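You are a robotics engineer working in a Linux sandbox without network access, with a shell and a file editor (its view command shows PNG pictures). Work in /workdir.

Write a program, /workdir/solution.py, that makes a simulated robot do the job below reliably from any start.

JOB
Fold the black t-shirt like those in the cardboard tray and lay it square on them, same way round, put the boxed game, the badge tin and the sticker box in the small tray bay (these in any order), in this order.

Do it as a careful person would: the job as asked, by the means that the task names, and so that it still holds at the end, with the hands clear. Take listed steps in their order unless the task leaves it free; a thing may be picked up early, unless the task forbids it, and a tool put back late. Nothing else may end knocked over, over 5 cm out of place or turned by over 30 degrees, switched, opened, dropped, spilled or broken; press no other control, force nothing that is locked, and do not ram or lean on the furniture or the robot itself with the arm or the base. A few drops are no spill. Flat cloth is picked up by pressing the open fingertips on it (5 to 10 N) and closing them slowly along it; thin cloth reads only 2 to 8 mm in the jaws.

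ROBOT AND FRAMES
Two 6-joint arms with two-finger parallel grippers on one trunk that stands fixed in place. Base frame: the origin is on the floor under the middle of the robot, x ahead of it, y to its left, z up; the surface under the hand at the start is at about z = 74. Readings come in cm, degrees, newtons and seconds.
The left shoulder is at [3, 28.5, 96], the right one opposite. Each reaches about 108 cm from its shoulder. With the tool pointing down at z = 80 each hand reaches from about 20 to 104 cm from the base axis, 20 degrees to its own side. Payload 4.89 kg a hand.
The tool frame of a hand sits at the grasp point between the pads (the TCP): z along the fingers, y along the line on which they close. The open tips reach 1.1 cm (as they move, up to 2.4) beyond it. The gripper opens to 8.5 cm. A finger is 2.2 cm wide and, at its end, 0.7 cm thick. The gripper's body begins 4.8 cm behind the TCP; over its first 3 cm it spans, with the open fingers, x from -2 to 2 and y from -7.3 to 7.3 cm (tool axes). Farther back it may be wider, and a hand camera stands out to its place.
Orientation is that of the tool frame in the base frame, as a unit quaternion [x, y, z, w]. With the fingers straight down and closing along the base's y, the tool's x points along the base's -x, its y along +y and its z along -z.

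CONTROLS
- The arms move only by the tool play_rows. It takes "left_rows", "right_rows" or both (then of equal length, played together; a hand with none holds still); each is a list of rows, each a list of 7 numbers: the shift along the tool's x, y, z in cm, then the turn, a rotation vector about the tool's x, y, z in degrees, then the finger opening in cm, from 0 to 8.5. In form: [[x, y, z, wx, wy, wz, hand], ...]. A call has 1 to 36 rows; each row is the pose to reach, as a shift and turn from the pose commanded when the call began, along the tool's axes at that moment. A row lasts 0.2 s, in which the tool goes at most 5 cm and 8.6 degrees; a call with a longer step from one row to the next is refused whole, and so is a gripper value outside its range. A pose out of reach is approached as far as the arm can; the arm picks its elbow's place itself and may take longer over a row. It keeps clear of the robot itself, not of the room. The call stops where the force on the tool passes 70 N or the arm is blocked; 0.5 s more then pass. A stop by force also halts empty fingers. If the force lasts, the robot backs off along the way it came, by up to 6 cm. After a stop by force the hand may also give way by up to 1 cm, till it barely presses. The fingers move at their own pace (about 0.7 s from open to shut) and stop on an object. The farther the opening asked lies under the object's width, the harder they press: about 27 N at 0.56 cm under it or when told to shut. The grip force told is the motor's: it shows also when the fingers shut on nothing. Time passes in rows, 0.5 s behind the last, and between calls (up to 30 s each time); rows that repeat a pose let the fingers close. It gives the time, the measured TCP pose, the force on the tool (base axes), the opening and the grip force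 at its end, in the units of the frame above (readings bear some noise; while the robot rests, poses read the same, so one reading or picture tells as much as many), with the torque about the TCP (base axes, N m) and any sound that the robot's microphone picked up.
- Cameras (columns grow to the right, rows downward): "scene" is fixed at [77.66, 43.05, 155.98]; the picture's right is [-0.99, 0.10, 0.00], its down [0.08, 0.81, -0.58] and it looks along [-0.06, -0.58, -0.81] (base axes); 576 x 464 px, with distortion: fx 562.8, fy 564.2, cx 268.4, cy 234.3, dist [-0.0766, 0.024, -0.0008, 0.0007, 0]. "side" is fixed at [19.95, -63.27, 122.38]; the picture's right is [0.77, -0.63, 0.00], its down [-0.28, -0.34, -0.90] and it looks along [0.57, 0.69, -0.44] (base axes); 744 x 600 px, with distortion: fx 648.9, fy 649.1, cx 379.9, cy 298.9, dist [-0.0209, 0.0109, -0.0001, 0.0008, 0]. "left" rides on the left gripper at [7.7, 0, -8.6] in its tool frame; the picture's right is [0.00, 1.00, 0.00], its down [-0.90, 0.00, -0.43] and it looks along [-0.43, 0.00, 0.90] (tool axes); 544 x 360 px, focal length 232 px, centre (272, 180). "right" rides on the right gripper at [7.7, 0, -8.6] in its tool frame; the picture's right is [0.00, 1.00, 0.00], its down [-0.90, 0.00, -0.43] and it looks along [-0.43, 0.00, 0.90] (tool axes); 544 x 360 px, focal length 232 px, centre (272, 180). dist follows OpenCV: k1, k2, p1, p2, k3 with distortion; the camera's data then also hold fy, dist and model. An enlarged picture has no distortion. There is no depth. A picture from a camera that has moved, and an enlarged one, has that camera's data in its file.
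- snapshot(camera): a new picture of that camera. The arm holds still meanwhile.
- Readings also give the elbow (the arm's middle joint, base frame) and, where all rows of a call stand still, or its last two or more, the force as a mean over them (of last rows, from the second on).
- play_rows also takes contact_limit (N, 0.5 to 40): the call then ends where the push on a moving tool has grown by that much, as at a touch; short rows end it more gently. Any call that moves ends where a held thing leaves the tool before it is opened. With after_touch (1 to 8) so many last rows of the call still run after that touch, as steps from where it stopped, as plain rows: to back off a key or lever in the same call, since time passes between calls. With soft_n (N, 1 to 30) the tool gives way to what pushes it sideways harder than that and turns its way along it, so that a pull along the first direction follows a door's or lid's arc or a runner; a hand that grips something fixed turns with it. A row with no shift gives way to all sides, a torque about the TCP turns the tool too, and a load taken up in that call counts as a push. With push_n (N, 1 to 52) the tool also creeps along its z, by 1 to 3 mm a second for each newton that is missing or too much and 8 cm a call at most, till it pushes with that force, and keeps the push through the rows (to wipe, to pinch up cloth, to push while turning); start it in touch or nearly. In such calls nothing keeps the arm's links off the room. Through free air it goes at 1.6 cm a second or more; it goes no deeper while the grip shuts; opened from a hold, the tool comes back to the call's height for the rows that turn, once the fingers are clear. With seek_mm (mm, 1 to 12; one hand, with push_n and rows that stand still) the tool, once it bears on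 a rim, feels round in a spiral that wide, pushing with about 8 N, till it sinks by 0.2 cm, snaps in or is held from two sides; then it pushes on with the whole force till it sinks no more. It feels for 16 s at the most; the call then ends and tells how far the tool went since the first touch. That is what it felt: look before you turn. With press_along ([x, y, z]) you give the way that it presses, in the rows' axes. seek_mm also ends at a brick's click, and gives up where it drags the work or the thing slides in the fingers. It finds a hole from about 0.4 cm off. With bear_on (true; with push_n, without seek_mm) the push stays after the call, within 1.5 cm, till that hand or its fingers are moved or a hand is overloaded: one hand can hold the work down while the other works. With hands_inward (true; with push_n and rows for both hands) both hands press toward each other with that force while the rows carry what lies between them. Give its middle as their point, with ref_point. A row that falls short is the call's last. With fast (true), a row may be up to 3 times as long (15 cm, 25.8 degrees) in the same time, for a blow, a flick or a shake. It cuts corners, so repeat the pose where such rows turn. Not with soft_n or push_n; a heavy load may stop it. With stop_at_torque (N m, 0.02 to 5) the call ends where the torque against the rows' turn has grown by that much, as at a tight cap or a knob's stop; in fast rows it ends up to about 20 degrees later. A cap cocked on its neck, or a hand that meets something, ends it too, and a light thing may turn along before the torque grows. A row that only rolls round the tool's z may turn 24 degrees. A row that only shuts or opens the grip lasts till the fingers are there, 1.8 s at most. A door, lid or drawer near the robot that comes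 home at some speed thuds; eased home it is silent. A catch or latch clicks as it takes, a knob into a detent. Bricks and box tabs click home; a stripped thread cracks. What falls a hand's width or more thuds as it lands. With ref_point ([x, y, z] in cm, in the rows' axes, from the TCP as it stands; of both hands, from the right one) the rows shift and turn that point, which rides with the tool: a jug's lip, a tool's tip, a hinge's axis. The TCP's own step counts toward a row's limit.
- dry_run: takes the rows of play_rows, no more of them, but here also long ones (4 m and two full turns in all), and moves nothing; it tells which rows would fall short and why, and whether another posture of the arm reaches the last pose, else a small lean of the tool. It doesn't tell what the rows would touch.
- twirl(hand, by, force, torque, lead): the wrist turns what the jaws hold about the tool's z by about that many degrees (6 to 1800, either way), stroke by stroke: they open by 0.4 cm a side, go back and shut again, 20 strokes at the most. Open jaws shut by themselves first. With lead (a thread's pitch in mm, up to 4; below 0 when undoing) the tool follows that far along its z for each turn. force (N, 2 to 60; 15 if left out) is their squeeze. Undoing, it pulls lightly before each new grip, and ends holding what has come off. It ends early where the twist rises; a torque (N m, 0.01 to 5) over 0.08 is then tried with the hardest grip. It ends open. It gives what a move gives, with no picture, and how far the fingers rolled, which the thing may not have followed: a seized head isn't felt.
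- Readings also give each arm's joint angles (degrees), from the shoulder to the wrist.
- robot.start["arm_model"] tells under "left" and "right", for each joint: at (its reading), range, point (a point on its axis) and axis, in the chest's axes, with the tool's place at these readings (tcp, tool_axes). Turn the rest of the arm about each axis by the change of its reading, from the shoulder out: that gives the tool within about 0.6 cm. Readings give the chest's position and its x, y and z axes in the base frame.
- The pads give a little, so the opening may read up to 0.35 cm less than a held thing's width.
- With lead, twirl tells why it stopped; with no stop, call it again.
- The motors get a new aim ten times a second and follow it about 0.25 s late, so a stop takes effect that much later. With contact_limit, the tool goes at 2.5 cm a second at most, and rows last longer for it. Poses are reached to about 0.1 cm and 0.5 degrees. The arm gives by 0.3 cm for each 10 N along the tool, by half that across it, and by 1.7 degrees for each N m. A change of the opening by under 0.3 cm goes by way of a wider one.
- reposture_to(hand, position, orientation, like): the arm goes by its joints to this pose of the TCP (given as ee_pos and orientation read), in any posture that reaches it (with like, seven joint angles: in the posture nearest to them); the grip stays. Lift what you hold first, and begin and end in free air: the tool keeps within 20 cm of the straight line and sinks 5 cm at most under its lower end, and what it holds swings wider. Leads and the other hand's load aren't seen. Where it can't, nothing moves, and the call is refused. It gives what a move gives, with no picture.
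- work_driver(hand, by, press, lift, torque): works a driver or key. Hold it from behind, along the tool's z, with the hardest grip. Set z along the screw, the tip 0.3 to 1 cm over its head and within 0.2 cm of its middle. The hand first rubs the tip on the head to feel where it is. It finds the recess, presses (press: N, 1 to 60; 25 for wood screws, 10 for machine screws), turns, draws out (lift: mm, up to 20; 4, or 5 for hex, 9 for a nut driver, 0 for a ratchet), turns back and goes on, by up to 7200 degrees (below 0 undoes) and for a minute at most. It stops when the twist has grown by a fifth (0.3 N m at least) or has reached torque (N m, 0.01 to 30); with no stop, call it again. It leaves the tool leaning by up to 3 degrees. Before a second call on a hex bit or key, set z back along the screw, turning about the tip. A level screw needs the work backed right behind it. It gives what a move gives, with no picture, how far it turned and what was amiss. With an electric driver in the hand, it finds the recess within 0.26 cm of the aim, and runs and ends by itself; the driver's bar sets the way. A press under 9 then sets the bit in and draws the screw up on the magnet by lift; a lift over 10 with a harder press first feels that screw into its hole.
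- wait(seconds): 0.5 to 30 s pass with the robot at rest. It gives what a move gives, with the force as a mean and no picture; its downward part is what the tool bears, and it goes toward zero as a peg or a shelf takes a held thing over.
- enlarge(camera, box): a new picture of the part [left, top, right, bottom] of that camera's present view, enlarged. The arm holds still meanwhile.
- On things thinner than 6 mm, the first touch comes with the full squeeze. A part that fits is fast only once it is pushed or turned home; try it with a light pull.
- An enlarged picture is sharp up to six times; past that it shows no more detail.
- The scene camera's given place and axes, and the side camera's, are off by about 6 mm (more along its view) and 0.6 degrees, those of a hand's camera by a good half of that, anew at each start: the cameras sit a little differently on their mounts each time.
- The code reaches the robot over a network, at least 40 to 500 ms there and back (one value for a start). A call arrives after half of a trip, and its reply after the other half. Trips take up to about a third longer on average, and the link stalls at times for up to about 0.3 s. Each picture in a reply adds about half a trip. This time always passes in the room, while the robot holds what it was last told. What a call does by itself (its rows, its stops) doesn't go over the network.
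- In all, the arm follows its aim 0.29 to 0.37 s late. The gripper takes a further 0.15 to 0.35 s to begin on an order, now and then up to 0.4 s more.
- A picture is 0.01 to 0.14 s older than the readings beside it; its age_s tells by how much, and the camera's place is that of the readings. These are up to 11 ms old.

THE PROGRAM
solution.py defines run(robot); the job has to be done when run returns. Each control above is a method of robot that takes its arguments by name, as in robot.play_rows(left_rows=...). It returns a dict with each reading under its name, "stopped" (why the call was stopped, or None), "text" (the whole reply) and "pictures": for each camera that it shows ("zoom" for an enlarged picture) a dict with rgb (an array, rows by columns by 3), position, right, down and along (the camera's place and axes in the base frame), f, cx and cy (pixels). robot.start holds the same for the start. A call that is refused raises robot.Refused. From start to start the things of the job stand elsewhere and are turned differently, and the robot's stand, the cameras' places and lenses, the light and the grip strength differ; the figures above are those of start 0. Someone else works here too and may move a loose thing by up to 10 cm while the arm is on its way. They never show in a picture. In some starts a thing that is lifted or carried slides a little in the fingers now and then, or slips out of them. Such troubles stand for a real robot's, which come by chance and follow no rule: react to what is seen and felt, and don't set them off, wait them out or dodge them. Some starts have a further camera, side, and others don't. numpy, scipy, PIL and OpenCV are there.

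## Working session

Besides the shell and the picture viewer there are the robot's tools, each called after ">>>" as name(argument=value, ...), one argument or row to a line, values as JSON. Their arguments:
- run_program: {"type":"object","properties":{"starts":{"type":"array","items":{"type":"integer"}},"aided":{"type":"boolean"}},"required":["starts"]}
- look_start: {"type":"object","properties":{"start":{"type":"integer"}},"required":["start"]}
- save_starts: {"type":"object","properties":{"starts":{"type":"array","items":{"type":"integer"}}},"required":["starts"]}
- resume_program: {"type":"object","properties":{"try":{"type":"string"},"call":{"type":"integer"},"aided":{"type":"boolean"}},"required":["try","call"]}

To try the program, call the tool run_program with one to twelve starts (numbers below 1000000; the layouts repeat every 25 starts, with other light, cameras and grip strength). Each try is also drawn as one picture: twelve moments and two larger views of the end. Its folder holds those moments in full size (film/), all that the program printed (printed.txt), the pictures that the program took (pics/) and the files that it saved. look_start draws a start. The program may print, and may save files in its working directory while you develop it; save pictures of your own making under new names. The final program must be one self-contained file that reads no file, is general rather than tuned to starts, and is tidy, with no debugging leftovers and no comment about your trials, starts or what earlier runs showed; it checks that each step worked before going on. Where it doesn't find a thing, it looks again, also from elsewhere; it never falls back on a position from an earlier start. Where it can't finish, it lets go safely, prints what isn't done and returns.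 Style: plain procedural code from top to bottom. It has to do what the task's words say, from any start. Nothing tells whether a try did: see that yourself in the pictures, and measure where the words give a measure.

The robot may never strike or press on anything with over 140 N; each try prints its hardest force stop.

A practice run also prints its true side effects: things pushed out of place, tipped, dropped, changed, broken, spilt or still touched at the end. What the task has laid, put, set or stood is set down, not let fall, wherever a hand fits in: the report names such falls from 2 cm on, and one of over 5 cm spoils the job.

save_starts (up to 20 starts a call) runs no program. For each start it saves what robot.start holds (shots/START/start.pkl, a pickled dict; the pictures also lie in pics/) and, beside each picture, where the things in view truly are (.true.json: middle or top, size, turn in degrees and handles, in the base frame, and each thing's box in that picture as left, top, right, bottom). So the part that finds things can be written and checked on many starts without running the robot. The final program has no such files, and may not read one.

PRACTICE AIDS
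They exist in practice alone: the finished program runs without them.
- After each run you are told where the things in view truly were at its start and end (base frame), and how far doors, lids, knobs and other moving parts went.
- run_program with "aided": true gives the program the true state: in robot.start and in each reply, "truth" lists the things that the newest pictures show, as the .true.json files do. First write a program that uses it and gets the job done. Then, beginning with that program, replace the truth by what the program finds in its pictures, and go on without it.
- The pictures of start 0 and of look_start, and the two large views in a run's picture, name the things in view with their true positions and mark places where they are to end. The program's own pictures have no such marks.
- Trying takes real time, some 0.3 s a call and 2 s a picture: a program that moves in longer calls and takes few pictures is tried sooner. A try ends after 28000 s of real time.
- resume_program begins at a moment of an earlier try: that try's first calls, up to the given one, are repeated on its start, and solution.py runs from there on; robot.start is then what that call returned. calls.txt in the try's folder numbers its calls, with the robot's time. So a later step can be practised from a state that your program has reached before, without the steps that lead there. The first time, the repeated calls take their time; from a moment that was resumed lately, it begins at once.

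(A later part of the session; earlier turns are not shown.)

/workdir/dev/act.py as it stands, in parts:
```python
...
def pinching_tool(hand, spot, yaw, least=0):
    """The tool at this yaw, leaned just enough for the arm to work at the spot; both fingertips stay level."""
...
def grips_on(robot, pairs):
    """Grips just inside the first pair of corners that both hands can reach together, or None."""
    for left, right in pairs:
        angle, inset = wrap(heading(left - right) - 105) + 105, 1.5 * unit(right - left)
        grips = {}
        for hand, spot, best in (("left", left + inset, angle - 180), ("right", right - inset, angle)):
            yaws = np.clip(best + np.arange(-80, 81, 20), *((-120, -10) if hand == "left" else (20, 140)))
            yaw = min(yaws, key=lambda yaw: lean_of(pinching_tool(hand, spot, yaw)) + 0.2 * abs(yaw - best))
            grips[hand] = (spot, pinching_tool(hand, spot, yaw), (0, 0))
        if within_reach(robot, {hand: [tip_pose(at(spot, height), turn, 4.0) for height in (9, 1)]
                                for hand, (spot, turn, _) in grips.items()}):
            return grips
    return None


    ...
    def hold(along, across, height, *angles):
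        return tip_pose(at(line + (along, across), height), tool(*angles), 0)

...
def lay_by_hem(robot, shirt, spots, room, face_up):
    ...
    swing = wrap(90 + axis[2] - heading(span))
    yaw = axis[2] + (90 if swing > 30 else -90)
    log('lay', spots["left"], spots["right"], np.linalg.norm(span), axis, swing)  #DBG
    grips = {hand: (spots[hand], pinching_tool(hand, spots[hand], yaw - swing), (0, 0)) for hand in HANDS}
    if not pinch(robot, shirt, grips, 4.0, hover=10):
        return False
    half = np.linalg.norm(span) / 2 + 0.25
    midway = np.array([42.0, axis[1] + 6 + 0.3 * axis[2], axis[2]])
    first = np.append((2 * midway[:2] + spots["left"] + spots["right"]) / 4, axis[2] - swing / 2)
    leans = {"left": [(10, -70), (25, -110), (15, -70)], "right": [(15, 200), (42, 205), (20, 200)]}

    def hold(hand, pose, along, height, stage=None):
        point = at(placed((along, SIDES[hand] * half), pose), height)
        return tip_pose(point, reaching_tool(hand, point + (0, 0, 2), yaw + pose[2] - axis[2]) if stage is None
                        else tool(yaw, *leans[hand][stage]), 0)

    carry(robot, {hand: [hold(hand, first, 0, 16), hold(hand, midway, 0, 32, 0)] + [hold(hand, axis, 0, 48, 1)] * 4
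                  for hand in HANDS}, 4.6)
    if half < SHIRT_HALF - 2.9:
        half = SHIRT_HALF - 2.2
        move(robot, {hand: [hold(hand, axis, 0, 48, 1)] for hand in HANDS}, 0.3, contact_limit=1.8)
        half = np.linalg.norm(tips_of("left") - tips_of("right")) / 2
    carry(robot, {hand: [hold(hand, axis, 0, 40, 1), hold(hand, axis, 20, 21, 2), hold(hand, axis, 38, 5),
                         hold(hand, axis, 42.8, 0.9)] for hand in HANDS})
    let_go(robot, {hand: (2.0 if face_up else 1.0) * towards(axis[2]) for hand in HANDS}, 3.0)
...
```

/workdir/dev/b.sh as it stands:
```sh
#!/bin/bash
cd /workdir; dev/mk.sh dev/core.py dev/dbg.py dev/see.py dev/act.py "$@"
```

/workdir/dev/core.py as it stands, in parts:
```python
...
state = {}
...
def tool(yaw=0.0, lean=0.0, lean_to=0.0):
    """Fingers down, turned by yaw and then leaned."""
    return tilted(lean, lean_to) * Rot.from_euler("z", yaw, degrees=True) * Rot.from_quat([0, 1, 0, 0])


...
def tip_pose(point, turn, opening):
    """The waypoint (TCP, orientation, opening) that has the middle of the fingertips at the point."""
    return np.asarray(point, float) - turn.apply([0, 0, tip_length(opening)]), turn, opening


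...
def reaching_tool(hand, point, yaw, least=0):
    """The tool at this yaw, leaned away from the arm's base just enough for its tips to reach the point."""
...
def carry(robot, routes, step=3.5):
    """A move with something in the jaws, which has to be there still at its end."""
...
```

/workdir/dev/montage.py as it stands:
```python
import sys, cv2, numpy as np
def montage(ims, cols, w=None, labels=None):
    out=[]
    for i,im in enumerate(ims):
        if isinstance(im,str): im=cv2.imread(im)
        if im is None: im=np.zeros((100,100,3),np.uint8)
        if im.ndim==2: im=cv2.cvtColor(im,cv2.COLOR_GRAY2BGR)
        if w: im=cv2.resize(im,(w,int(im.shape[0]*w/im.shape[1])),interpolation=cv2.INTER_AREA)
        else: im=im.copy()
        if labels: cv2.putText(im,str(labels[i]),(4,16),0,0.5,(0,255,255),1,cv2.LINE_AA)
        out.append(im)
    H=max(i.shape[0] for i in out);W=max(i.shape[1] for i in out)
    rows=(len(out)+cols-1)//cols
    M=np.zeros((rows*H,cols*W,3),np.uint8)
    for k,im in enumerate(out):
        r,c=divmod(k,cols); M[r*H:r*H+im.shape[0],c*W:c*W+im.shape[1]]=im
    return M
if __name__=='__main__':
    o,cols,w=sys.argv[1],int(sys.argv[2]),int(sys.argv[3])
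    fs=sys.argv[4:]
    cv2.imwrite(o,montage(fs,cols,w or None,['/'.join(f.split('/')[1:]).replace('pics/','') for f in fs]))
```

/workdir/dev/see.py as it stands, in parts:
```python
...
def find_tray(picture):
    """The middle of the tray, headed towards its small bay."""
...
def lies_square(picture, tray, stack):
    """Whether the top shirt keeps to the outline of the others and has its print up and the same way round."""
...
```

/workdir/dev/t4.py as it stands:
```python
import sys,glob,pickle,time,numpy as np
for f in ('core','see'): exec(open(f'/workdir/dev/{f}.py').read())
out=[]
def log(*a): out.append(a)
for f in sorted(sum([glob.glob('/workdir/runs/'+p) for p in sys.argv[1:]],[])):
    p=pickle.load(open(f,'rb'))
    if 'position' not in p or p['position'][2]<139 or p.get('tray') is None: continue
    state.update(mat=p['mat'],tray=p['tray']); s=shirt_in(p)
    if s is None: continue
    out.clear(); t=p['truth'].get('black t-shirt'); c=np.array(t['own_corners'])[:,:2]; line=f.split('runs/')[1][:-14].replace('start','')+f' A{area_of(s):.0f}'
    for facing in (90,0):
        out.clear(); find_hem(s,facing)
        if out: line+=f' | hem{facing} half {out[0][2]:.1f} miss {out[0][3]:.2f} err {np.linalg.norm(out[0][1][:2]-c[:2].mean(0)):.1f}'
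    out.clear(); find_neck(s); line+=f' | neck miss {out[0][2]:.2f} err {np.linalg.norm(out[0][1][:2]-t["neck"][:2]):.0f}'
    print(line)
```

```bash
cd /workdir && python3 - <<'EOF'
s=open('dev/act.py').read()
s=s.replace('''first = np.append((2 * midway[:2] + spots["left"] + spots["right"]) / 4, axis[2] - swing / 2)''','''first = np.append((midway[:2] + spots["left"] + spots["right"]) / 3 + (0, 2), axis[2] - swing / 2)''')
s=s.replace("(-120, -10) if hand","(-120, -50) if hand").replace('''grips[hand] = (spot, pinching_tool(hand, spot, yaw), (0, 0))
        if within''','''grips[hand] = (spot, pinching_tool(hand, spot, yaw, 12 if hand == "left" and angle > 150 else 0), (0, 0))
        if within''')
open('dev/act.py','w').write(s)
EOF
dev/b.sh; python3 dev/t2.py | grep -E "lay_by|spread"; echo N; python3 dev/t2.py narrow | grep -E "lay_by|spread"; python3 dev/t2.py rec | grep -E "None|^   "
cat > /tmp/e.py <<'EOF'
import sys,glob,pickle,numpy as np
for f in ('core','see'): exec(open(f'/workdir/dev/{f}.py').read())
def log(*a): print(*[np.round(x,2).tolist() if not isinstance(x,str) else x for x in a])
dbg_true=lambda n:''
for s in (104,108,123,114,115,116):
    fs=sorted(glob.glob(f'/workdir/runs/009_start{s}/d*')); k=[i for i,f in enumerate(fs) if 'end_scene' in f][0]
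    p=pickle.load(open(fs[k-1],'rb')); state.update(mat=p['mat'],tray=p['tray'])
    stack=np.array(eval([l for l in open(f'/workdir/runs/009_start{s}/log.txt') if l.startswith('end')][0][4:].split(']')[0]+']'))
    print(s,lies_square(p,p['tray'],stack), np.round(p['tray'],1))
    f=[f for f in fs[k:] if f.endswith('pkl')][0]; find_tray(pickle.load(open(f,'rb')))
EOF
python3 /tmp/e.py
```

```text
N
    carry<lay_by_hem (3.0, 'w2', 'w1', 1) {'l': [56, 66, 59], 'r': [44, 55, 80]}
    carry<lay_by_hem (3.2, 'w2', 'w1', 1) {'l': [57, 71, 58], 'r': [45, 55, 65]}
    carry<lay_by_hem (2.7, 'w3', 'w2', 2) {'l': [64, 73, 63], 'r': [43, 55, 63]}
    carry<lay_by_hem (2.6, 'w3', 'w2', 2) {'l': [66, 78, 62], 'r': [44, 57, 58]}
    carry<lay_by_hem (3.4, 'w2', 'w1', 1) {'l': [52, 64, 55], 'r': [47, 59, 87]}
[-5 -5] [[30.0, -32.0], [72.0, -32.0]] None 2.0
    travel<go_to (24.6, 'el', 'up', 8) {'l': [53, 81, 78], 'r': [26, 72, 94]}
[ 0 -5] [[32.0, -32.0], [74.0, -32.0]] None 2.0
end [52.25, 19.11, 4.72] [52.64, 18.52, -2.1] 22.9 20.72 6.69 92.38 [-3.01, 0.94]
104 True [59.1 20.   2.6]
tray [59.2, 20.03, 2.7] 0.09 
end [36.22, 5.45, 0.35] [37.33, 5.28, -1.84] 22.8 22.08 10.19 98.12 [-1.4, 0.72]
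108 True [43.2  5.9 -0.8]
tray [43.2, 5.93, 359.23] 0.09 
end [43.07, -2.74, 3.33] [44.59, -2.92, 8.53] 23.3 22.46 15.81 90.94 [-2.41, 0.93]
123 True [50.3 -2.   2.2]
tray [50.23, -1.95, 2.28] 0.1 
end [37.77, 9.18, 3.48] [38.43, 8.55, 3.86] 22.36 19.74 0.56 98.56 [-2.75, -1.11]
114 True [44.9  9.4  2. ]
tray [44.95, 9.51, 2.1] 0.31 
end [37.85, -5.84, 0.13] [38.23, -6.17, 5.83] 23.94 22.65 27.94 101.06 [-2.18, -1.57]
115 True [43.7 -5.3 -1.2]
tray [43.66, -5.29, 358.86] 0.11 
end [44.73, 5.67, 11.89] [45.98, 5.45, 12.27] 21.92 21.72 8.88 85.25 [-2.44, 0.65]
116 True [51.6  7.6 10.9]
tray [51.6, 7.58, 11.13] 0.43 
```

```bash
cd /workdir && python3 - <<'EOF'
s=open('dev/act.py').read()
old=s[s.index("        return tip_pose(point, reaching_tool(hand, point + (0, 0, 2)"):s.index("    carry(robot, {hand: [hold(hand, first")]
s=s.replace(old,'''        if stage is not None:
            return tip_pose(point, tool(yaw, *leans[hand][stage]), 0)
        least = 9 if hand == "left" and not along else 0
        return tip_pose(point, reaching_tool(hand, point + (0, 0, 2), yaw + pose[2] - axis[2], least), 0)

''')
open('dev/act.py','w').write(s)
EOF
dev/b.sh; python3 dev/t2.py narrow | grep -E "lay_by|spread"
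```

```text
    carry<lay_by_hem (3.4, 'w2', 'w1', 1) {'l': [59, 73, 62], 'r': [43, 55, 63]}
    carry<lay_by_hem (3.3, 'w2', 'w1', 1) {'l': [62, 78, 62], 'r': [44, 57, 58]}
```

>>> run_program(
  starts=[204,202,207,200,218,201,205,206,209,211,224,219],
  aided=true,
)

```text
start 204: the program ran to its end; ended at 295 s after 135 calls; force stops 0; side effects: none; picture: runs/013_start204/film.png
truly, at the start (base frame, cm): black t-shirt middle [53.8, -15.6, 77.2], its own corners (two of the hem, then the upper outer ends) [[45.9, -16.1, 74.1], [53.1, -15.1, 74.1], [58.7, -25.4, 74.1], [48.3, -7.9, 74.1]], the middle of its top edge [62.2, -17.7, 74.5], 20% lying open; boxed game middle [87.3, 2.8, 77.7], turned -90.0 degrees; small tray bay top [74.4, 20.6, 74.4], turned -87.0 degrees; badge tin middle [86.3, 29.7, 75.3], turned 148.0 degrees; sticker box middle [77.9, -1.4, 75.5], turned -21.0 degrees; folded black t-shirt middle [53.1, 19.1, 77.5], turned -86.0 degrees; folded black t-shirt middle [54.4, 19.8, 75.4], turned -89.0 degrees; stall tray middle [59.4, 19.9, 75.4], turned -87.0 degrees; air blower middle [50.0, 39.5, 79.1], turned -90.0 degrees; swab tube middle [43.0, 39.5, 77.8], turned -90.0 degrees; contact fluid bottle middle [50.0, 47.0, 77.5], turned -90.0 degrees; care caddy middle [67.6, 47.0, 75.5], turned -90.0 degrees; contact eraser middle [43.0, 47.0, 76.3], turned -90.0 degrees; screen spray bottle middle [50.0, 54.5, 79.0], turned -90.0 degrees; green nozzle cap middle [39.7, 43.3, 74.9], turned 90.0 degrees; key brush middle [43.0, 54.5, 77.8], turned -90.0 degrees
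truly, at the end (base frame, cm): black t-shirt middle [53.1, 18.7, 80.0], its own corners (two of the hem, then the upper outer ends) [[59.6, 22.5, 79.7], [59.1, 16.5, 80.0], [58.8, 22.7, 80.9], [56.1, 20.2, 80.1]], the middle of its top edge [64.8, 18.1, 78.4], 28% lying open; boxed game middle [75.1, 12.5, 78.1], turned 2.0 degrees; small tray bay top [74.4, 20.6, 74.4], turned -87.0 degrees; badge tin middle [74.4, 28.9, 75.7], turned 61.0 degrees; sticker box middle [74.7, 21.1, 75.9], turned -87.0 degrees; care kit leaflet middle [103.9, 37.0, 87.3], turned -90.0 degrees; stall tray middle [59.4, 19.9, 75.4], turned -87.0 degrees; folded black t-shirt middle [53.1, 19.1, 77.5], turned -86.0 degrees; folded black t-shirt middle [54.4, 19.8, 75.4], turned -89.0 degrees

start 202: the program ran to its end; ended at 277 s after 132 calls; force stops 0; side effects: none; picture: runs/013_start202/film.png
truly, at the start (base frame, cm): black t-shirt middle [43.2, -32.4, 77.2], its own corners (two of the hem, then the upper outer ends) [[51.1, -31.9, 74.1], [43.9, -32.9, 74.1], [38.3, -22.6, 74.1], [48.7, -40.1, 74.1]], the middle of its top edge [34.8, -30.3, 74.5], 20% lying open; boxed game middle [71.5, -13.6, 77.7], turned -75.0 degrees; small tray bay top [60.4, 5.3, 74.4], turned -85.0 degrees; badge tin middle [75.5, 7.6, 75.3], turned -64.0 degrees; sticker box middle [75.9, -0.4, 75.5], turned 46.0 degrees; air blower middle [40.0, 24.5, 79.1], turned -90.0 degrees; folded black t-shirt middle [39.2, 3.1, 77.5], turned -84.0 degrees; stall tray middle [45.5, 4.1, 75.4], turned -85.0 degrees; care caddy middle [57.6, 32.0, 75.5], turned -90.0 degrees; folded black t-shirt middle [40.4, 3.9, 75.4], turned -87.0 degrees; contact fluid bottle middle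 [40.0, 32.0, 77.5], turned -90.0 degrees; swab tube middle [33.0, 24.5, 77.8], turned -90.0 degrees; screen spray bottle middle [40.0, 39.5, 79.0], turned -90.0 degrees; contact eraser middle [33.0, 32.0, 76.3], turned -90.0 degrees; green nozzle cap middle [29.7, 28.3, 74.9], turned 90.0 degrees; blue cap middle [26.5, 24.5, 75.4], turned 90.0 degrees
truly, at the end (base frame, cm): black t-shirt middle [38.5, 3.7, 80.0], its own corners (two of the hem, then the upper outer ends) [[43.5, 9.6, 80.0], [44.3, -0.1, 79.3], [42.7, 3.0, 79.9], [44.2, 1.8, 78.9]], the middle of its top edge [51.6, 5.4, 77.6], 30% lying open; boxed game middle [60.8, -2.1, 78.1], turned 4.0 degrees; small tray bay top [60.4, 5.3, 74.4], turned -85.0 degrees; badge tin middle [59.8, 12.9, 75.7], turned -148.0 degrees; sticker box middle [60.3, 5.6, 75.9], turned 4.0 degrees; stall tray middle [45.5, 4.1, 75.4], turned -85.0 degrees; folded black t-shirt middle [39.2, 3.1, 77.5], turned -84.0 degrees; folded black t-shirt middle [40.4, 3.9, 75.4], turned -87.0 degrees; care kit leaflet middle [93.9, 22.0, 87.3], turned -90.0 degrees; care caddy middle [57.6, 32.0, 75.5], turned -90.0 degrees

start 207: the program ran to its end; ended at 311 s after 137 calls; force stops 0; side effects: none; picture: runs/013_start207/film.png
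truly, at the start (base frame, cm): black t-shirt middle [48.2, -37.4, 77.2], its own corners (two of the hem, then the upper outer ends) [[56.1, -36.9, 74.1], [48.9, -37.9, 74.1], [43.3, -27.6, 74.1], [53.7, -45.1, 74.1]], the middle of its top edge [39.8, -35.3, 74.5], 20% lying open; boxed game middle [84.3, -5.6, 77.7], turned 85.0 degrees; small tray bay top [65.4, -7.1, 74.4], turned -100.0 degrees; badge tin middle [82.4, 12.7, 75.3], turned 168.0 degrees; sticker box middle [78.1, -13.8, 75.5], turned -145.0 degrees; air blower middle [45.0, 19.5, 79.1], turned -90.0 degrees; contact fluid bottle middle [45.0, 27.0, 77.5], turned -90.0 degrees; swab tube middle [38.0, 19.5, 77.8], turned -90.0 degrees; care caddy middle [62.6, 27.0, 75.5], turned -90.0 degrees; screen spray bottle middle [45.0, 34.5, 79.0], turned -90.0 degrees; contact eraser middle [38.0, 27.0, 76.3], turned -90.0 degrees; key brush middle [38.0, 34.5, 77.8], turned -90.0 degrees; green nozzle cap middle [34.7, 23.3, 74.9], turned 90.0 degrees; blue cap middle [31.5, 19.5, 75.4], turned 90.0 degrees; folded black t-shirt middle [44.3, -3.9, 77.5], turned -99.0 degrees; purple cap middle [31.5, 27.0, 74.8], turned 90.0 degrees
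truly, at the end (base frame, cm): black t-shirt middle [43.6, -3.3, 79.9], its own corners (two of the hem, then the upper outer ends) [[52.8, 3.7, 79.5], [49.2, -10.2, 79.2], [45.8, -4.7, 80.5], [45.6, -7.1, 79.8]], the middle of its top edge [56.3, -4.8, 78.4], 30% lying open; boxed game middle [66.6, 0.5, 78.1], turned 170.0 degrees; small tray bay top [65.3, -7.1, 74.4], turned -100.0 degrees; badge tin middle [64.2, -14.1, 75.7], turned -111.0 degrees; sticker box middle [65.5, -6.4, 75.9], turned -100.0 degrees; air blower middle [45.0, 19.5, 79.1], turned -90.0 degrees; contact fluid bottle middle [45.0, 27.0, 77.5], turned -90.0 degrees; swab tube middle [38.0, 19.5, 77.8], turned -90.0 degrees; screen spray bottle middle [45.0, 34.5, 79.0], turned -90.0 degrees; contact eraser middle [38.0, 27.0, 76.3], turned -90.0 degrees; key brush middle [38.0, 34.5, 77.8], turned -90.0 degrees; care caddy middle [62.6, 27.0, 75.5], turned -90.0 degrees; green nozzle cap middle [34.7, 23.3, 74.9], turned 90.0 degrees; blue cap middle [31.5, 19.5, 75.4], turned 90.0 degrees; purple cap middle [31.5, 27.0, 74.8], turned 90.0 degrees; stall tray middle [50.6, -4.5, 75.4], turned -100.0 degrees

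start 200: the program ran to its end; ended at 315 s after 140 calls; force stops 0; side effects: none; picture: runs/013_start200/film.png
truly, at the start (base frame, cm): black t-shirt middle [48.8, -30.6, 77.2], its own corners (two of the hem, then the upper outer ends) [[40.9, -31.1, 74.1], [48.1, -30.1, 74.1], [53.7, -40.4, 74.1], [43.3, -22.9, 74.1]], the middle of its top edge [57.2, -32.7, 74.5], 20% lying open; boxed game middle [85.4, 2.3, 77.7], turned 88.0 degrees; small tray bay top [65.3, -0.1, 74.4], turned -88.0 degrees; badge tin middle [78.1, 2.7, 75.3], turned 51.0 degrees; sticker box middle [77.3, 14.5, 75.5], turned 102.0 degrees; air blower middle [45.0, 24.5, 79.1], turned -90.0 degrees; contact fluid bottle middle [45.0, 32.0, 77.5], turned -90.0 degrees; swab tube middle [38.0, 24.5, 77.8], turned -90.0 degrees; screen spray bottle middle [45.0, 39.5, 79.0], turned -90.0 degrees; contact eraser middle [38.0, 32.0, 76.3], turned -90.0 degrees; care caddy middle [62.6, 32.0, 75.5], turned -90.0 degrees; key brush middle [38.0, 39.5, 77.8], turned -90.0 degrees; green nozzle cap middle [34.7, 28.3, 74.9], turned 90.0 degrees; blue cap middle [31.5, 24.5, 75.4], turned 90.0 degrees; grey washing tub middle [91.6, -26.4, 78.2], turned -95.0 degrees; purple cap middle [31.5, 32.0, 74.8], turned 90.0 degrees
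truly, at the end (base frame, cm): black t-shirt middle [43.9, -1.2, 80.2], its own corners (two of the hem, then the upper outer ends) [[49.8, 0.4, 79.6], [50.7, -2.8, 79.1], [48.2, -1.2, 81.7], [46.8, -3.9, 79.9]], the middle of its top edge [54.3, -1.0, 78.7], 25% lying open; boxed game middle [65.3, -6.9, 78.1], turned 3.0 degrees; small tray bay top [65.2, -0.1, 74.4], turned -88.0 degrees; badge tin middle [65.1, -0.1, 75.7], turned -16.0 degrees; sticker box middle [64.7, 7.4, 75.9], turned -88.0 degrees; stall tray middle [50.3, -0.6, 75.4], turned -88.0 degrees; folded black t-shirt middle [44.0, -1.3, 77.5], turned -87.0 degrees; folded black t-shirt middle [45.1, -0.7, 75.4], turned -89.0 degrees

start 218: the program ran to its end; ended at 335 s after 156 calls; force stops 0; side effects: none; picture: runs/013_start218/film.png
truly, at the start (base frame, cm): black t-shirt middle [43.8, -25.6, 77.2], its own corners (two of the hem, then the upper outer ends) [[35.9, -26.1, 74.1], [43.1, -25.1, 74.1], [48.7, -35.4, 74.1], [38.3, -17.9, 74.1]], the middle of its top edge [52.2, -27.7, 74.5], 20% lying open; boxed game middle [78.3, 19.7, 77.7], turned -165.0 degrees; small tray bay top [63.3, 3.6, 74.4], turned -92.0 degrees; badge tin middle [78.8, 10.7, 75.3], turned 32.0 degrees; sticker box middle [74.5, -3.9, 75.5], turned -66.0 degrees; care caddy middle [57.6, 37.0, 75.5], turned -90.0 degrees; air blower middle [40.0, 29.5, 79.1], turned -90.0 degrees; stall tray middle [48.3, 4.2, 75.4], turned -92.0 degrees; folded black t-shirt middle [42.0, 4.0, 77.5], turned -91.0 degrees; contact fluid bottle middle [40.0, 37.0, 77.5], turned -90.0 degrees; grey washing tub middle [92.4, -11.3, 78.2], turned -91.0 degrees; folded black t-shirt middle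 [43.0, 4.2, 75.4], turned -94.0 degrees; swab tube middle [33.0, 29.5, 77.8], turned -90.0 degrees; care kit leaflet middle [93.9, 27.0, 87.3], turned -90.0 degrees; screen spray bottle middle [40.0, 44.5, 79.0], turned -90.0 degrees; contact eraser middle [33.0, 37.0, 76.3], turned -90.0 degrees
truly, at the end (base frame, cm): black t-shirt middle [41.7, 4.1, 80.1], its own corners (two of the hem, then the upper outer ends) [[50.3, 8.0, 78.8], [48.4, 0.4, 80.1], [44.5, 2.2, 81.5], [46.0, 3.8, 79.1]], the middle of its top edge [53.4, 3.3, 78.5], 27% lying open; boxed game middle [63.4, 10.9, 78.1], turned 88.0 degrees; small tray bay top [63.3, 3.6, 74.4], turned -92.0 degrees; badge tin middle [63.3, 3.3, 75.7], turned -59.0 degrees; sticker box middle [62.9, -4.4, 75.9], turned -2.0 degrees; stall tray middle [48.3, 4.2, 75.4], turned -92.0 degrees; folded black t-shirt middle [41.9, 4.0, 77.5], turned -91.0 degrees; folded black t-shirt middle [43.0, 4.2, 75.4], turned -94.0 degrees; grey washing tub middle [92.4, -11.3, 78.2], turned -91.0 degrees

start 201: the program ran to its end; ended at 310 s after 142 calls; force stops 0; side effects: none; picture: runs/013_start201/film.png
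truly, at the start (base frame, cm): black t-shirt middle [43.8, -25.6, 77.2], its own corners (two of the hem, then the upper outer ends) [[35.9, -26.1, 74.1], [43.1, -25.1, 74.1], [48.7, -35.4, 74.1], [38.3, -17.9, 74.1]], the middle of its top edge [52.2, -27.7, 74.5], 20% lying open; boxed game middle [75.9, 14.8, 77.7], turned 145.0 degrees; small tray bay top [60.5, 3.4, 74.4], turned -93.0 degrees; badge tin middle [72.6, -8.8, 75.3], turned 176.0 degrees; sticker box middle [78.6, 7.2, 75.5], turned 27.0 degrees; care caddy middle [57.6, 37.0, 75.5], turned -90.0 degrees; air blower middle [40.0, 29.5, 79.1], turned -90.0 degrees; contact fluid bottle middle [40.0, 37.0, 77.5], turned -90.0 degrees; swab tube middle [33.0, 29.5, 77.8], turned -90.0 degrees; screen spray bottle middle [40.0, 44.5, 79.0], turned -90.0 degrees; grey washing tub middle [90.4, -15.7, 78.2], turned -85.0 degrees; contact eraser middle [33.0, 37.0, 76.3], turned -90.0 degrees; stall tray middle [45.5, 4.3, 75.4], turned -93.0 degrees; folded black t-shirt middle [39.2, 4.2, 77.5], turned -92.0 degrees; folded black t-shirt middle [40.2, 4.3, 75.4], turned -95.0 degrees; key brush middle [33.0, 44.5, 77.8], turned -90.0 degrees
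truly, at the end (base frame, cm): black t-shirt middle [38.8, 4.1, 79.9], its own corners (two of the hem, then the upper outer ends) [[45.9, 9.5, 79.5], [45.4, -1.4, 79.2], [41.0, 6.6, 80.9], [42.4, 5.4, 80.0]], the middle of its top edge [50.9, 3.1, 78.4], 29% lying open; boxed game middle [61.5, 11.6, 78.1], turned -4.0 degrees; small tray bay top [60.5, 3.4, 74.4], turned -93.0 degrees; badge tin middle [60.4, -4.5, 75.7], turned -99.0 degrees; sticker box middle [60.9, 2.9, 75.9], turned 86.0 degrees; stall tray middle [45.5, 4.3, 75.4], turned -93.0 degrees; folded black t-shirt middle [39.2, 4.2, 77.5], turned -92.0 degrees; folded black t-shirt middle [40.2, 4.3, 75.4], turned -95.0 degrees

start 205: the program ran to its end; ended at 299 s after 139 calls; force stops 0; side effects: none; picture: runs/013_start205/film.png
truly, at the start (base frame, cm): black t-shirt middle [43.8, -25.6, 77.2], its own corners (two of the hem, then the upper outer ends) [[35.9, -26.1, 74.1], [43.1, -25.1, 74.1], [48.7, -35.4, 74.1], [38.3, -17.9, 74.1]], the middle of its top edge [52.2, -27.7, 74.5], 20% lying open; boxed game middle [73.5, 0.6, 77.7], turned 176.0 degrees; small tray bay top [59.1, 11.2, 74.4], turned -88.0 degrees; badge tin middle [71.0, 15.6, 75.3], turned -82.0 degrees; sticker box middle [71.9, -7.2, 75.5], turned 143.0 degrees; care caddy middle [57.6, 37.0, 75.5], turned -90.0 degrees; air blower middle [40.0, 29.5, 79.1], turned -90.0 degrees; contact fluid bottle middle [40.0, 37.0, 77.5], turned -90.0 degrees; screen spray bottle middle [40.0, 44.5, 79.0], turned -90.0 degrees; stall tray middle [44.1, 10.7, 75.4], turned -88.0 degrees; swab tube middle [33.0, 29.5, 77.8], turned -90.0 degrees; care kit leaflet middle [93.9, 27.0, 87.3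], turned -90.0 degrees; folded black t-shirt middle [37.8, 10.1, 77.5], turned -87.0 degrees; contact eraser middle [33.0, 37.0, 76.3], turned -90.0 degrees; folded black t-shirt middle [39.0, 10.6, 75.4], turned -90.0 degrees; key brush middle [33.0, 44.5, 77.8], turned -90.0 degrees
truly, at the end (base frame, cm): black t-shirt middle [36.9, 9.9, 80.1], its own corners (two of the hem, then the upper outer ends) [[43.2, 15.5, 80.0], [45.2, 5.9, 79.4], [41.7, 10.1, 81.0], [37.8, 13.3, 81.0]], the middle of its top edge [48.5, 9.4, 78.7], 28% lying open; boxed game middle [59.9, 2.9, 78.1], turned -172.0 degrees; small tray bay top [59.1, 11.2, 74.4], turned -88.0 degrees; badge tin middle [59.3, 18.5, 75.7], turned 150.0 degrees; sticker box middle [59.5, 11.1, 75.9], turned 92.0 degrees; stall tray middle [44.1, 10.7, 75.4], turned -88.0 degrees; folded black t-shirt middle [37.8, 10.1, 77.5], turned -87.0 degrees; folded black t-shirt middle [38.9, 10.6, 75.4], turned -90.0 degrees; care kit leaflet middle [93.9, 27.0, 87.3], turned -90.0 degrees

start 206: the program ran to its end; ended at 275 s after 140 calls; force stops 0; side effects: none; picture: runs/013_start206/film.png
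truly, at the start (base frame, cm): black t-shirt middle [43.8, -25.5, 77.2], its own corners (two of the hem, then the upper outer ends) [[35.9, -26.0, 74.1], [43.1, -25.1, 74.1], [48.8, -35.4, 74.1], [38.3, -17.9, 74.1]], the middle of its top edge [52.2, -27.7, 74.5], 20% lying open; boxed game middle [71.5, 14.4, 77.7], turned -86.0 degrees; small tray bay top [60.7, 5.6, 74.4], turned -97.0 degrees; badge tin middle [78.1, 13.2, 75.3], turned -74.0 degrees; sticker box middle [74.7, 4.3, 75.5], turned -170.0 degrees; care caddy middle [57.6, 37.0, 75.5], turned -90.0 degrees; care kit leaflet middle [93.9, 27.0, 87.3], turned -90.0 degrees; grey washing tub middle [86.6, -16.0, 78.2], turned -99.0 degrees; air blower middle [40.0, 29.5, 79.1], turned -90.0 degrees; contact fluid bottle middle [40.0, 37.0, 77.5], turned -90.0 degrees; screen spray bottle middle [40.0, 44.5, 79.0], turned -90.0 degrees
truly, at the end (base frame, cm): black t-shirt middle [38.4, 8.0, 80.0], its own corners (two of the hem, then the upper outer ends) [[47.4, 15.8, 79.5], [46.0, 2.9, 79.5], [43.8, 6.2, 79.7], [40.5, 10.2, 79.9]], the middle of its top edge [49.4, 7.5, 78.7], 27% lying open; boxed game middle [61.6, 12.8, 78.1], turned -7.0 degrees; small tray bay top [60.7, 5.6, 74.4], turned -97.0 degrees; badge tin middle [60.8, 5.7, 75.7], turned -171.0 degrees; sticker box middle [59.8, -1.8, 75.9], turned 173.0 degrees; stall tray middle [45.9, 7.4, 75.4], turned -97.0 degrees; folded black t-shirt middle [39.5, 7.7, 77.5], turned -96.0 degrees; folded black t-shirt middle [40.5, 7.4, 75.4], turned -98.0 degrees

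start 209: the program ran to its end; ended at 293 s after 150 calls; force stops 0; side effects: none; picture: runs/013_start209/film.png
truly, at the start (base frame, cm): black t-shirt middle [43.2, -27.4, 77.2], its own corners (two of the hem, then the upper outer ends) [[51.1, -26.9, 74.1], [43.9, -27.9, 74.1], [38.3, -17.6, 74.1], [48.7, -35.1, 74.1]], the middle of its top edge [34.8, -25.3, 74.5], 20% lying open; boxed game middle [70.1, 15.9, 77.7], turned -45.0 degrees; small tray bay top [58.7, 11.5, 74.4], turned -88.0 degrees; badge tin middle [78.6, 7.3, 75.3], turned 134.0 degrees; sticker box middle [74.0, -1.2, 75.5], turned -130.0 degrees; care caddy middle [57.6, 37.0, 75.5], turned -90.0 degrees; care kit leaflet middle [93.9, 27.0, 87.3], turned -90.0 degrees; contact fluid bottle middle [40.0, 37.0, 77.5], turned -90.0 degrees; screen spray bottle middle [40.0, 44.5, 79.0], turned -90.0 degrees; air blower middle [40.0, 29.5, 79.1], turned -90.0 degrees
truly, at the end (base frame, cm): black t-shirt middle [37.7, 10.3, 80.0], its own corners (two of the hem, then the upper outer ends) [[46.5, 15.3, 78.7], [42.3, 5.9, 79.8], [40.5, 7.3, 80.9], [42.5, 6.0, 80.0]], the middle of its top edge [49.9, 11.2, 77.2], 28% lying open; boxed game middle [58.2, 18.2, 78.1], turned 3.0 degrees; small tray bay top [58.7, 11.5, 74.4], turned -88.0 degrees; badge tin middle [58.4, 11.1, 75.7], turned 67.0 degrees; sticker box middle [58.8, 3.6, 75.9], turned -178.0 degrees; stall tray middle [43.7, 10.9, 75.4], turned -88.0 degrees; folded black t-shirt middle [37.4, 10.2, 77.5], turned -86.0 degrees; folded black t-shirt middle [38.6, 10.8, 75.4], turned -89.0 degrees; air blower middle [40.0, 29.5, 79.1], turned -90.0 degrees; care caddy middle [57.6, 37.0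, 75.5], turned -90.0 degrees; care kit leaflet middle [93.9, 27.0, 87.3], turned -90.0 degrees

start 211: the program ran to its end; ended at 264 s after 130 calls; force stops 0; side effects: none; picture: runs/013_start211/film.png
truly, at the start (base frame, cm): black t-shirt middle [43.2, -32.4, 77.2], its own corners (two of the hem, then the upper outer ends) [[51.1, -31.9, 74.1], [43.9, -32.9, 74.1], [38.3, -22.6, 74.1], [48.7, -40.1, 74.1]], the middle of its top edge [34.8, -30.3, 74.5], 20% lying open; boxed game middle [76.1, 21.7, 77.7], turned -77.0 degrees; small tray bay top [59.2, 1.7, 74.4], turned -93.0 degrees; badge tin middle [72.0, 9.0, 75.3], turned -85.0 degrees; sticker box middle [70.2, -2.6, 75.5], turned -102.0 degrees; screen spray bottle middle [40.0, 39.5, 79.0], turned -90.0 degrees; key brush middle [33.0, 39.5, 77.8], turned -90.0 degrees; yellow screw cap middle [26.5, 39.5, 74.8], turned 90.0 degrees; contact fluid bottle middle [40.0, 32.0, 77.5], turned -90.0 degrees; contact eraser middle [33.0, 32.0, 76.3], turned -90.0 degrees; purple cap middle [26.5, 32.0, 74.8], turned 90.0 degrees; care caddy middle [57.6, 32.0, 75.5], turned -90.0 degrees; green nozzle cap middle [29.7, 28.3, 74.9], turned 90.0 degrees; grey washing tub middle [87.5, -23.0, 78.2], turned -94.0 degrees; air blower middle [40.0, 24.5, 79.1], turned -90.0 degrees; swab tube middle [33.0, 24.5, 77.8], turned -90.0 degrees
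truly, at the end (base frame, cm): black t-shirt middle [37.1, 2.7, 80.2], its own corners (two of the hem, then the upper outer ends) [[45.5, 8.7, 79.2], [43.3, -2.2, 80.0], [39.6, 4.9, 80.6], [42.2, -1.1, 80.5]], the middle of its top edge [48.6, 2.0, 78.7], 26% lying open; boxed game middle [60.3, 9.8, 78.1], turned 177.0 degrees; small tray bay top [59.2, 1.7, 74.4], turned -93.0 degrees; badge tin middle [59.7, 2.1, 75.7], turned -39.0 degrees; sticker box middle [59.3, -4.6, 75.9], turned 177.0 degrees; stall tray middle [44.2, 2.6, 75.4], turned -93.0 degrees; folded black t-shirt middle [37.9, 2.4, 77.5], turned -92.0 degrees; folded black t-shirt middle [38.9, 2.5, 75.4], turned -95.0 degrees

start 224: the program ran to its end; ended at 281 s after 140 calls; force stops 0; side effects: none; picture: runs/013_start224/film.png
truly, at the start (base frame, cm): black t-shirt middle [48.8, -30.5, 77.2], its own corners (two of the hem, then the upper outer ends) [[40.9, -31.0, 74.1], [48.1, -30.1, 74.1], [53.8, -40.4, 74.1], [43.3, -22.9, 74.1]], the middle of its top edge [57.2, -32.7, 74.5], 20% lying open; boxed game middle [83.6, 16.1, 77.7], turned 72.0 degrees; small tray bay top [65.4, 3.3, 74.4], turned -85.0 degrees; badge tin middle [79.7, 6.9, 75.3], turned -145.0 degrees; sticker box middle [77.2, -2.2, 75.5], turned -70.0 degrees; care caddy middle [62.6, 32.0, 75.5], turned -90.0 degrees; screen spray bottle middle [45.0, 39.5, 79.0], turned -90.0 degrees; contact fluid bottle middle [45.0, 32.0, 77.5], turned -90.0 degrees; air blower middle [45.0, 24.5, 79.1], turned -90.0 degrees; key brush middle [38.0, 39.5, 77.8], turned -90.0 degrees; swab tube middle [38.0, 24.5, 77.8], turned -90.0 degrees; contact eraser middle [38.0, 32.0, 76.3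], turned -90.0 degrees; green nozzle cap middle [34.7, 28.3, 74.9], turned 90.0 degrees; purple cap middle [31.5, 32.0, 74.8], turned 90.0 degrees; blue cap middle [31.5, 24.5, 75.4], turned 90.0 degrees; care kit leaflet middle [98.9, 22.0, 87.3], turned -90.0 degrees
truly, at the end (base frame, cm): black t-shirt middle [43.5, 0.8, 80.1], its own corners (two of the hem, then the upper outer ends) [[50.1, 6.4, 80.0], [53.4, -1.3, 79.8], [47.2, 5.0, 80.6], [44.5, 2.9, 79.0]], the middle of its top edge [54.1, 3.1, 78.7], 28% lying open; boxed game middle [64.0, 10.6, 78.1], turned 6.0 degrees; small tray bay top [65.4, 3.3, 74.4], turned -85.0 degrees; badge tin middle [64.9, 2.6, 75.7], turned 131.0 degrees; sticker box middle [65.5, -4.4, 75.9], turned 6.0 degrees; stall tray middle [50.4, 1.8, 75.4], turned -85.0 degrees; folded black t-shirt middle [44.2, 0.8, 77.5], turned -83.0 degrees; folded black t-shirt middle [45.4, 1.7, 75.4], turned -86.0 degrees; care kit leaflet middle [98.9, 22.0, 87.3], turned -90.0 degrees

start 219: the program ran to its end; ended at 142 s after 60 calls; force stops 0; side effects: none; picture: runs/013_start219/film.png
truly, at the start (base frame, cm): black t-shirt middle [48.8, -35.5, 77.2], its own corners (two of the hem, then the upper outer ends) [[40.9, -36.0, 74.1], [48.1, -35.1, 74.1], [53.8, -45.4, 74.1], [43.3, -27.9, 74.1]], the middle of its top edge [57.2, -37.7, 74.5], 20% lying open; boxed game middle [79.6, 9.7, 77.7], turned -74.0 degrees; small tray bay top [68.3, -5.4, 74.4], turned -89.0 degrees; badge tin middle [79.9, -18.9, 75.3], turned -4.0 degrees; sticker box middle [81.1, 0.7, 75.5], turned 90.0 degrees; care caddy middle [62.6, 27.0, 75.5], turned -90.0 degrees; air blower middle [45.0, 19.5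, 79.1], turned -90.0 degrees; contact fluid bottle middle [45.0, 27.0, 77.5], turned -90.0 degrees; swab tube middle [38.0, 19.5, 77.8], turned -90.0 degrees; screen spray bottle middle [45.0, 34.5, 79.0], turned -90.0 degrees; stall tray middle [53.3, -5.6, 75.4], turned -89.0 degrees; folded black t-shirt middle [47.0, -6.2, 77.5], turned -88.0 degrees; folded black t-shirt middle [48.0, -5.7, 75.4], turned -90.0 degrees; key brush middle [38.0, 34.5, 77.8], turned -90.0 degrees; green nozzle cap middle [34.7, 23.3, 74.9], turned 90.0 degrees; blue cap middle [31.5, 19.5, 75.4], turned 90.0 degrees
truly, at the end (base frame, cm): black t-shirt middle [44.5, -37.2, 74.8], its own corners (two of the hem, then the upper outer ends) [[66.0, -24.1, 74.3], [65.5, -40.0, 76.2], [33.1, -45.4, 76.1], [33.9, -25.4, 74.1]], the middle of its top edge [25.5, -41.4, 74.2], 67% lying open; boxed game middle [79.6, 9.7, 77.7], turned -74.0 degrees; small tray bay top [68.3, -5.4, 74.4], turned -89.0 degrees; badge tin middle [79.9, -18.9, 75.3], turned -4.0 degrees; sticker box middle [81.1, 0.7, 75.5], turned 90.0 degrees; air blower middle [45.0, 19.5, 79.1], turned -90.0 degrees; contact fluid bottle middle [45.0, 27.0, 77.5], turned -90.0 degrees; swab tube middle [38.0, 19.5, 77.8], turned -90.0 degrees; screen spray bottle middle [45.0, 34.5, 79.0], turned -90.0 degrees; contact eraser middle [38.0, 27.0, 76.3], turned -90.0 degrees; key brush middle [38.0, 34.5, 77.8], turned -90.0 degrees; care caddy middle [62.6, 27.0, 75.5], turned -90.0 degrees; green nozzle cap middle [34.7, 23.3, 74.9], turned 90.0 degrees; blue cap middle [31.5, 19.5, 75.4], turned 90.0 degrees; purple cap middle [31.5, 27.0, 74.8], turned 90.0 degrees; yellow screw cap middle [31.5, 34.5, 74.8],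 turned 90.0 degrees
Stopped: a side would not stay folded
Not done: the t-shirt folded and laid on the others; the boxed game put in the small bay; the sticker box put in the small bay; the badge tin put in the small bay
```

```bash
cd /workdir && cp dev/act.py dev/act_013.py && cp dev/see.py dev/see_013.py && cp dev/core.py dev/core_013.py && cat > dev/ends.sh <<'EOF'
#!/bin/bash
# ends.sh run 'regex' cols w : rectified view of the last look before each log line that matches
cd /workdir; a=()
for d in runs/$1_start*; do for k in $(awk "/^PIC.*look_with/{k=\$2} /$2/{print k}" $d/log.txt | uniq); do a+=("${d#runs/}/d$(printf %02d $k)_*"); done; done
python3 dev/plan.py ${3:-6} ${4:-310} "${a[@]}"
EOF
chmod +x dev/ends.sh; dev/ends.sh 013 '^end' 6 310; for d in runs/013_*; do echo "== ${d##*start}: $(grep -E '^VAR|^edges|^end|^packet|TROUBLE' $d/log.txt | sed -E 's/^VAR [0-9]+ /\n /; s/^edges//; s/, /,/g; s/^packet \[[^]]*\]/P/' | tr -d '\n')"; done
```

```text
== 200:  slide [7.7,7.7,7.7,7.5,7.5,7.2,9.3,11.1,13.6,11.1] [7.6,7.7,7.7,7.7,7.7,7.5,7.5,6.8,6.5,6.1] slide [8.1,7.9,7.8,7.6,7.6,7.3,7.0,8.5,11.8,10.2] [8.1,8.1,7.8,7.6,7.6,7.5,7.3,7.0,6.7,5.9] 3.2P 22.04 15.73 339.19 20end [43.8,-1.76,3.16] [44.24,-1.09,4.97] 22.64 17.31 0.0 99.69 [-1.99,1.01]
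== 201:  hem [8.2,8.4,8.6,9.0,9.2,9.4,9.4,9.8,9.2,8.5] slide [9.2,9.0,8.8,8.4,8.2,8.0,8.1,9.4,12.4,11.5] [9.2,9.0,8.8,8.4,8.4,8.3,8.1,7.9,7.2,6.8] 3.2P 22.54 17.99 393.56 20end [39.02,4.27,-2.69] [39.9,3.87,-1.37] 22.84 19.43 0.0 102.56 [-1.21,-0.55]
== 202:  hem [8.4,8.3,8.5,8.6,9.0,8.9,9.1,9.5,8.9,8.0] slide [9.0,8.8,8.4,8.3,8.1,8.0,7.6,7.2,7.3,8.7] 2.7P 22.56 18.09 395.94 0end [38.95,3.33,5.53] [39.3,4.59,8.71] 24.56 19.82 5.75 100.25 [-2.48,2.04]
== 204:  slide [8.9,8.6,8.4,8.1,7.9,8.1,9.8,11.6,14.0,8.8] [8.9,8.6,8.4,8.1,7.9,7.8,7.3,7.1,7.1,7.0] slide [9.0,9.0,8.8,8.5,8.8,8.8,8.6,10.8,13.1,13.1] [9.0,9.0,8.8,8.8,9.0,9.3,9.3,9.3,8.8,8.1] 2.7P 22.74 17.51 384.44 20end [53.15,19.05,4.55] [53.9,18.59,-0.19] 23.12 18.75 0.44 97.0 [-1.19,-0.82]
== 205:  slide [8.7,8.6,8.4,8.1,7.8,8.6,9.8,12.1,14.3,11.3] [8.7,8.6,8.6,8.1,8.1,7.8,7.3,7.3,7.5,7.8] hem [8.6,9.0,9.0,9.3,9.6,9.8,9.8,10.1,10.0,9.1] 2.7P 22.42 18.15 391.5 20end [37.39,10.33,2.64] [38.08,9.55,-0.23] 23.1 19.69 1.5 99.94 [-2.38,-1.81]
== 206:  slide [7.8,7.7,7.5,7.6,7.4,7.8,7.9,10.0,12.9,10.6] [7.6,7.7,7.8,7.6,7.7,8.0,7.9,7.7,7.3,7.1] hem [7.3,7.7,8.2,8.6,9.0,9.1,9.3,9.4,8.9,8.5] 2.7P 21.34 16.88 349.0 0end [38.94,7.62,-5.67] [39.37,7.89,-4.03] 22.22 19.29 0.06 91.25 [-2.81,0.01]
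== 207:  hem [8.3,8.8,8.6,8.4,8.2,8.2,8.2,8.0,8.1,7.6] hem [8.2,8.4,8.6,8.8,9.0,9.2,9.2,9.2,9.4,8.8] 2.7P 22.02 17.85 381.56 0end [43.92,-3.44,-8.47] [45.0,-3.18,-5.23] 23.66 20.49 2.25 90.56 [-2.53,1.03]
== 209:  hem [7.5,7.6,8.0,8.1,8.2,8.3,8.2,8.3,8.4,8.3] over [11.1,18.6,21.9,20.3,15.7,15.6,15.4,15.3,15.5,15.6] [10.9,18.1,21.9,20.3,15.9,15.6,15.4,15.5,15.5,15.6] [8.0,8.2,7.4,8.0,8.2,8.1,8.2,8.1,8.7,11.1] [8.0,8.2,7.4,8.0,8.2,8.3,8.2,8.1,8.2,8.1] 3.2P 22.24 17.16 369.06 0end [37.17,10.11,3.37] [37.96,10.46,6.62] 23.7 18.75 0.06 97.62 [-1.84,0.96]
== 211:  hem [7.1,7.7,8.2,8.4,8.6,8.5,8.4,8.9,8.3,7.6] slide [9.4,9.3,9.1,8.8,8.7,8.5,8.3,8.1,7.7,7.5] 2.7P 21.66 17.65 349.06 20end [37.53,2.77,-1.39] [38.27,3.38,-0.2] 22.7 18.85 0.0 96.75 [-3.07,1.25]
== 218:  slide [9.3,9.2,9.0,8.9,8.7,8.3,8.2,9.7,12.9,10.5] [8.8,8.7,8.8,8.9,8.7,8.8,8.9,8.5,8.1,7.7] slide [7.8,7.7,7.6,7.3,7.2,7.1,8.0,11.0,13.8,12.9] [7.8,7.7,7.6,7.5,7.4,7.3,7.0,6.6,6.3,5.9] 3.2P 22.5 16.68 366.38 20end [41.59,3.97,-1.33] [42.3,3.83,-2.64] 22.7 18.26 0.0 102.12 [-2.03,0.58]
== 219:  over [4.7,4.9,5.3,5.5,6.2,6.9,8.3,10.9,14.3,8.8] [4.7,5.0,5.3,5.5,6.0,6.6,6.6,7.5,7.2,7.4]TROUBLE a side would not stay folded
== 224:  slide [9.2,9.1,8.9,8.6,8.6,8.2,8.2,9.4,13.0,11.7] [9.2,9.1,8.9,8.8,8.8,8.7,8.5,8.4,8.4,8.1] hem [7.7,7.9,8.2,8.7,8.7,8.9,8.8,8.8,8.4,7.4] 3.2P 22.26 17.91 371.31 20end [43.86,0.44,6.82] [43.66,1.02,8.41] 22.36 18.96 0.0 95.19 [-3.57,0.1]
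```

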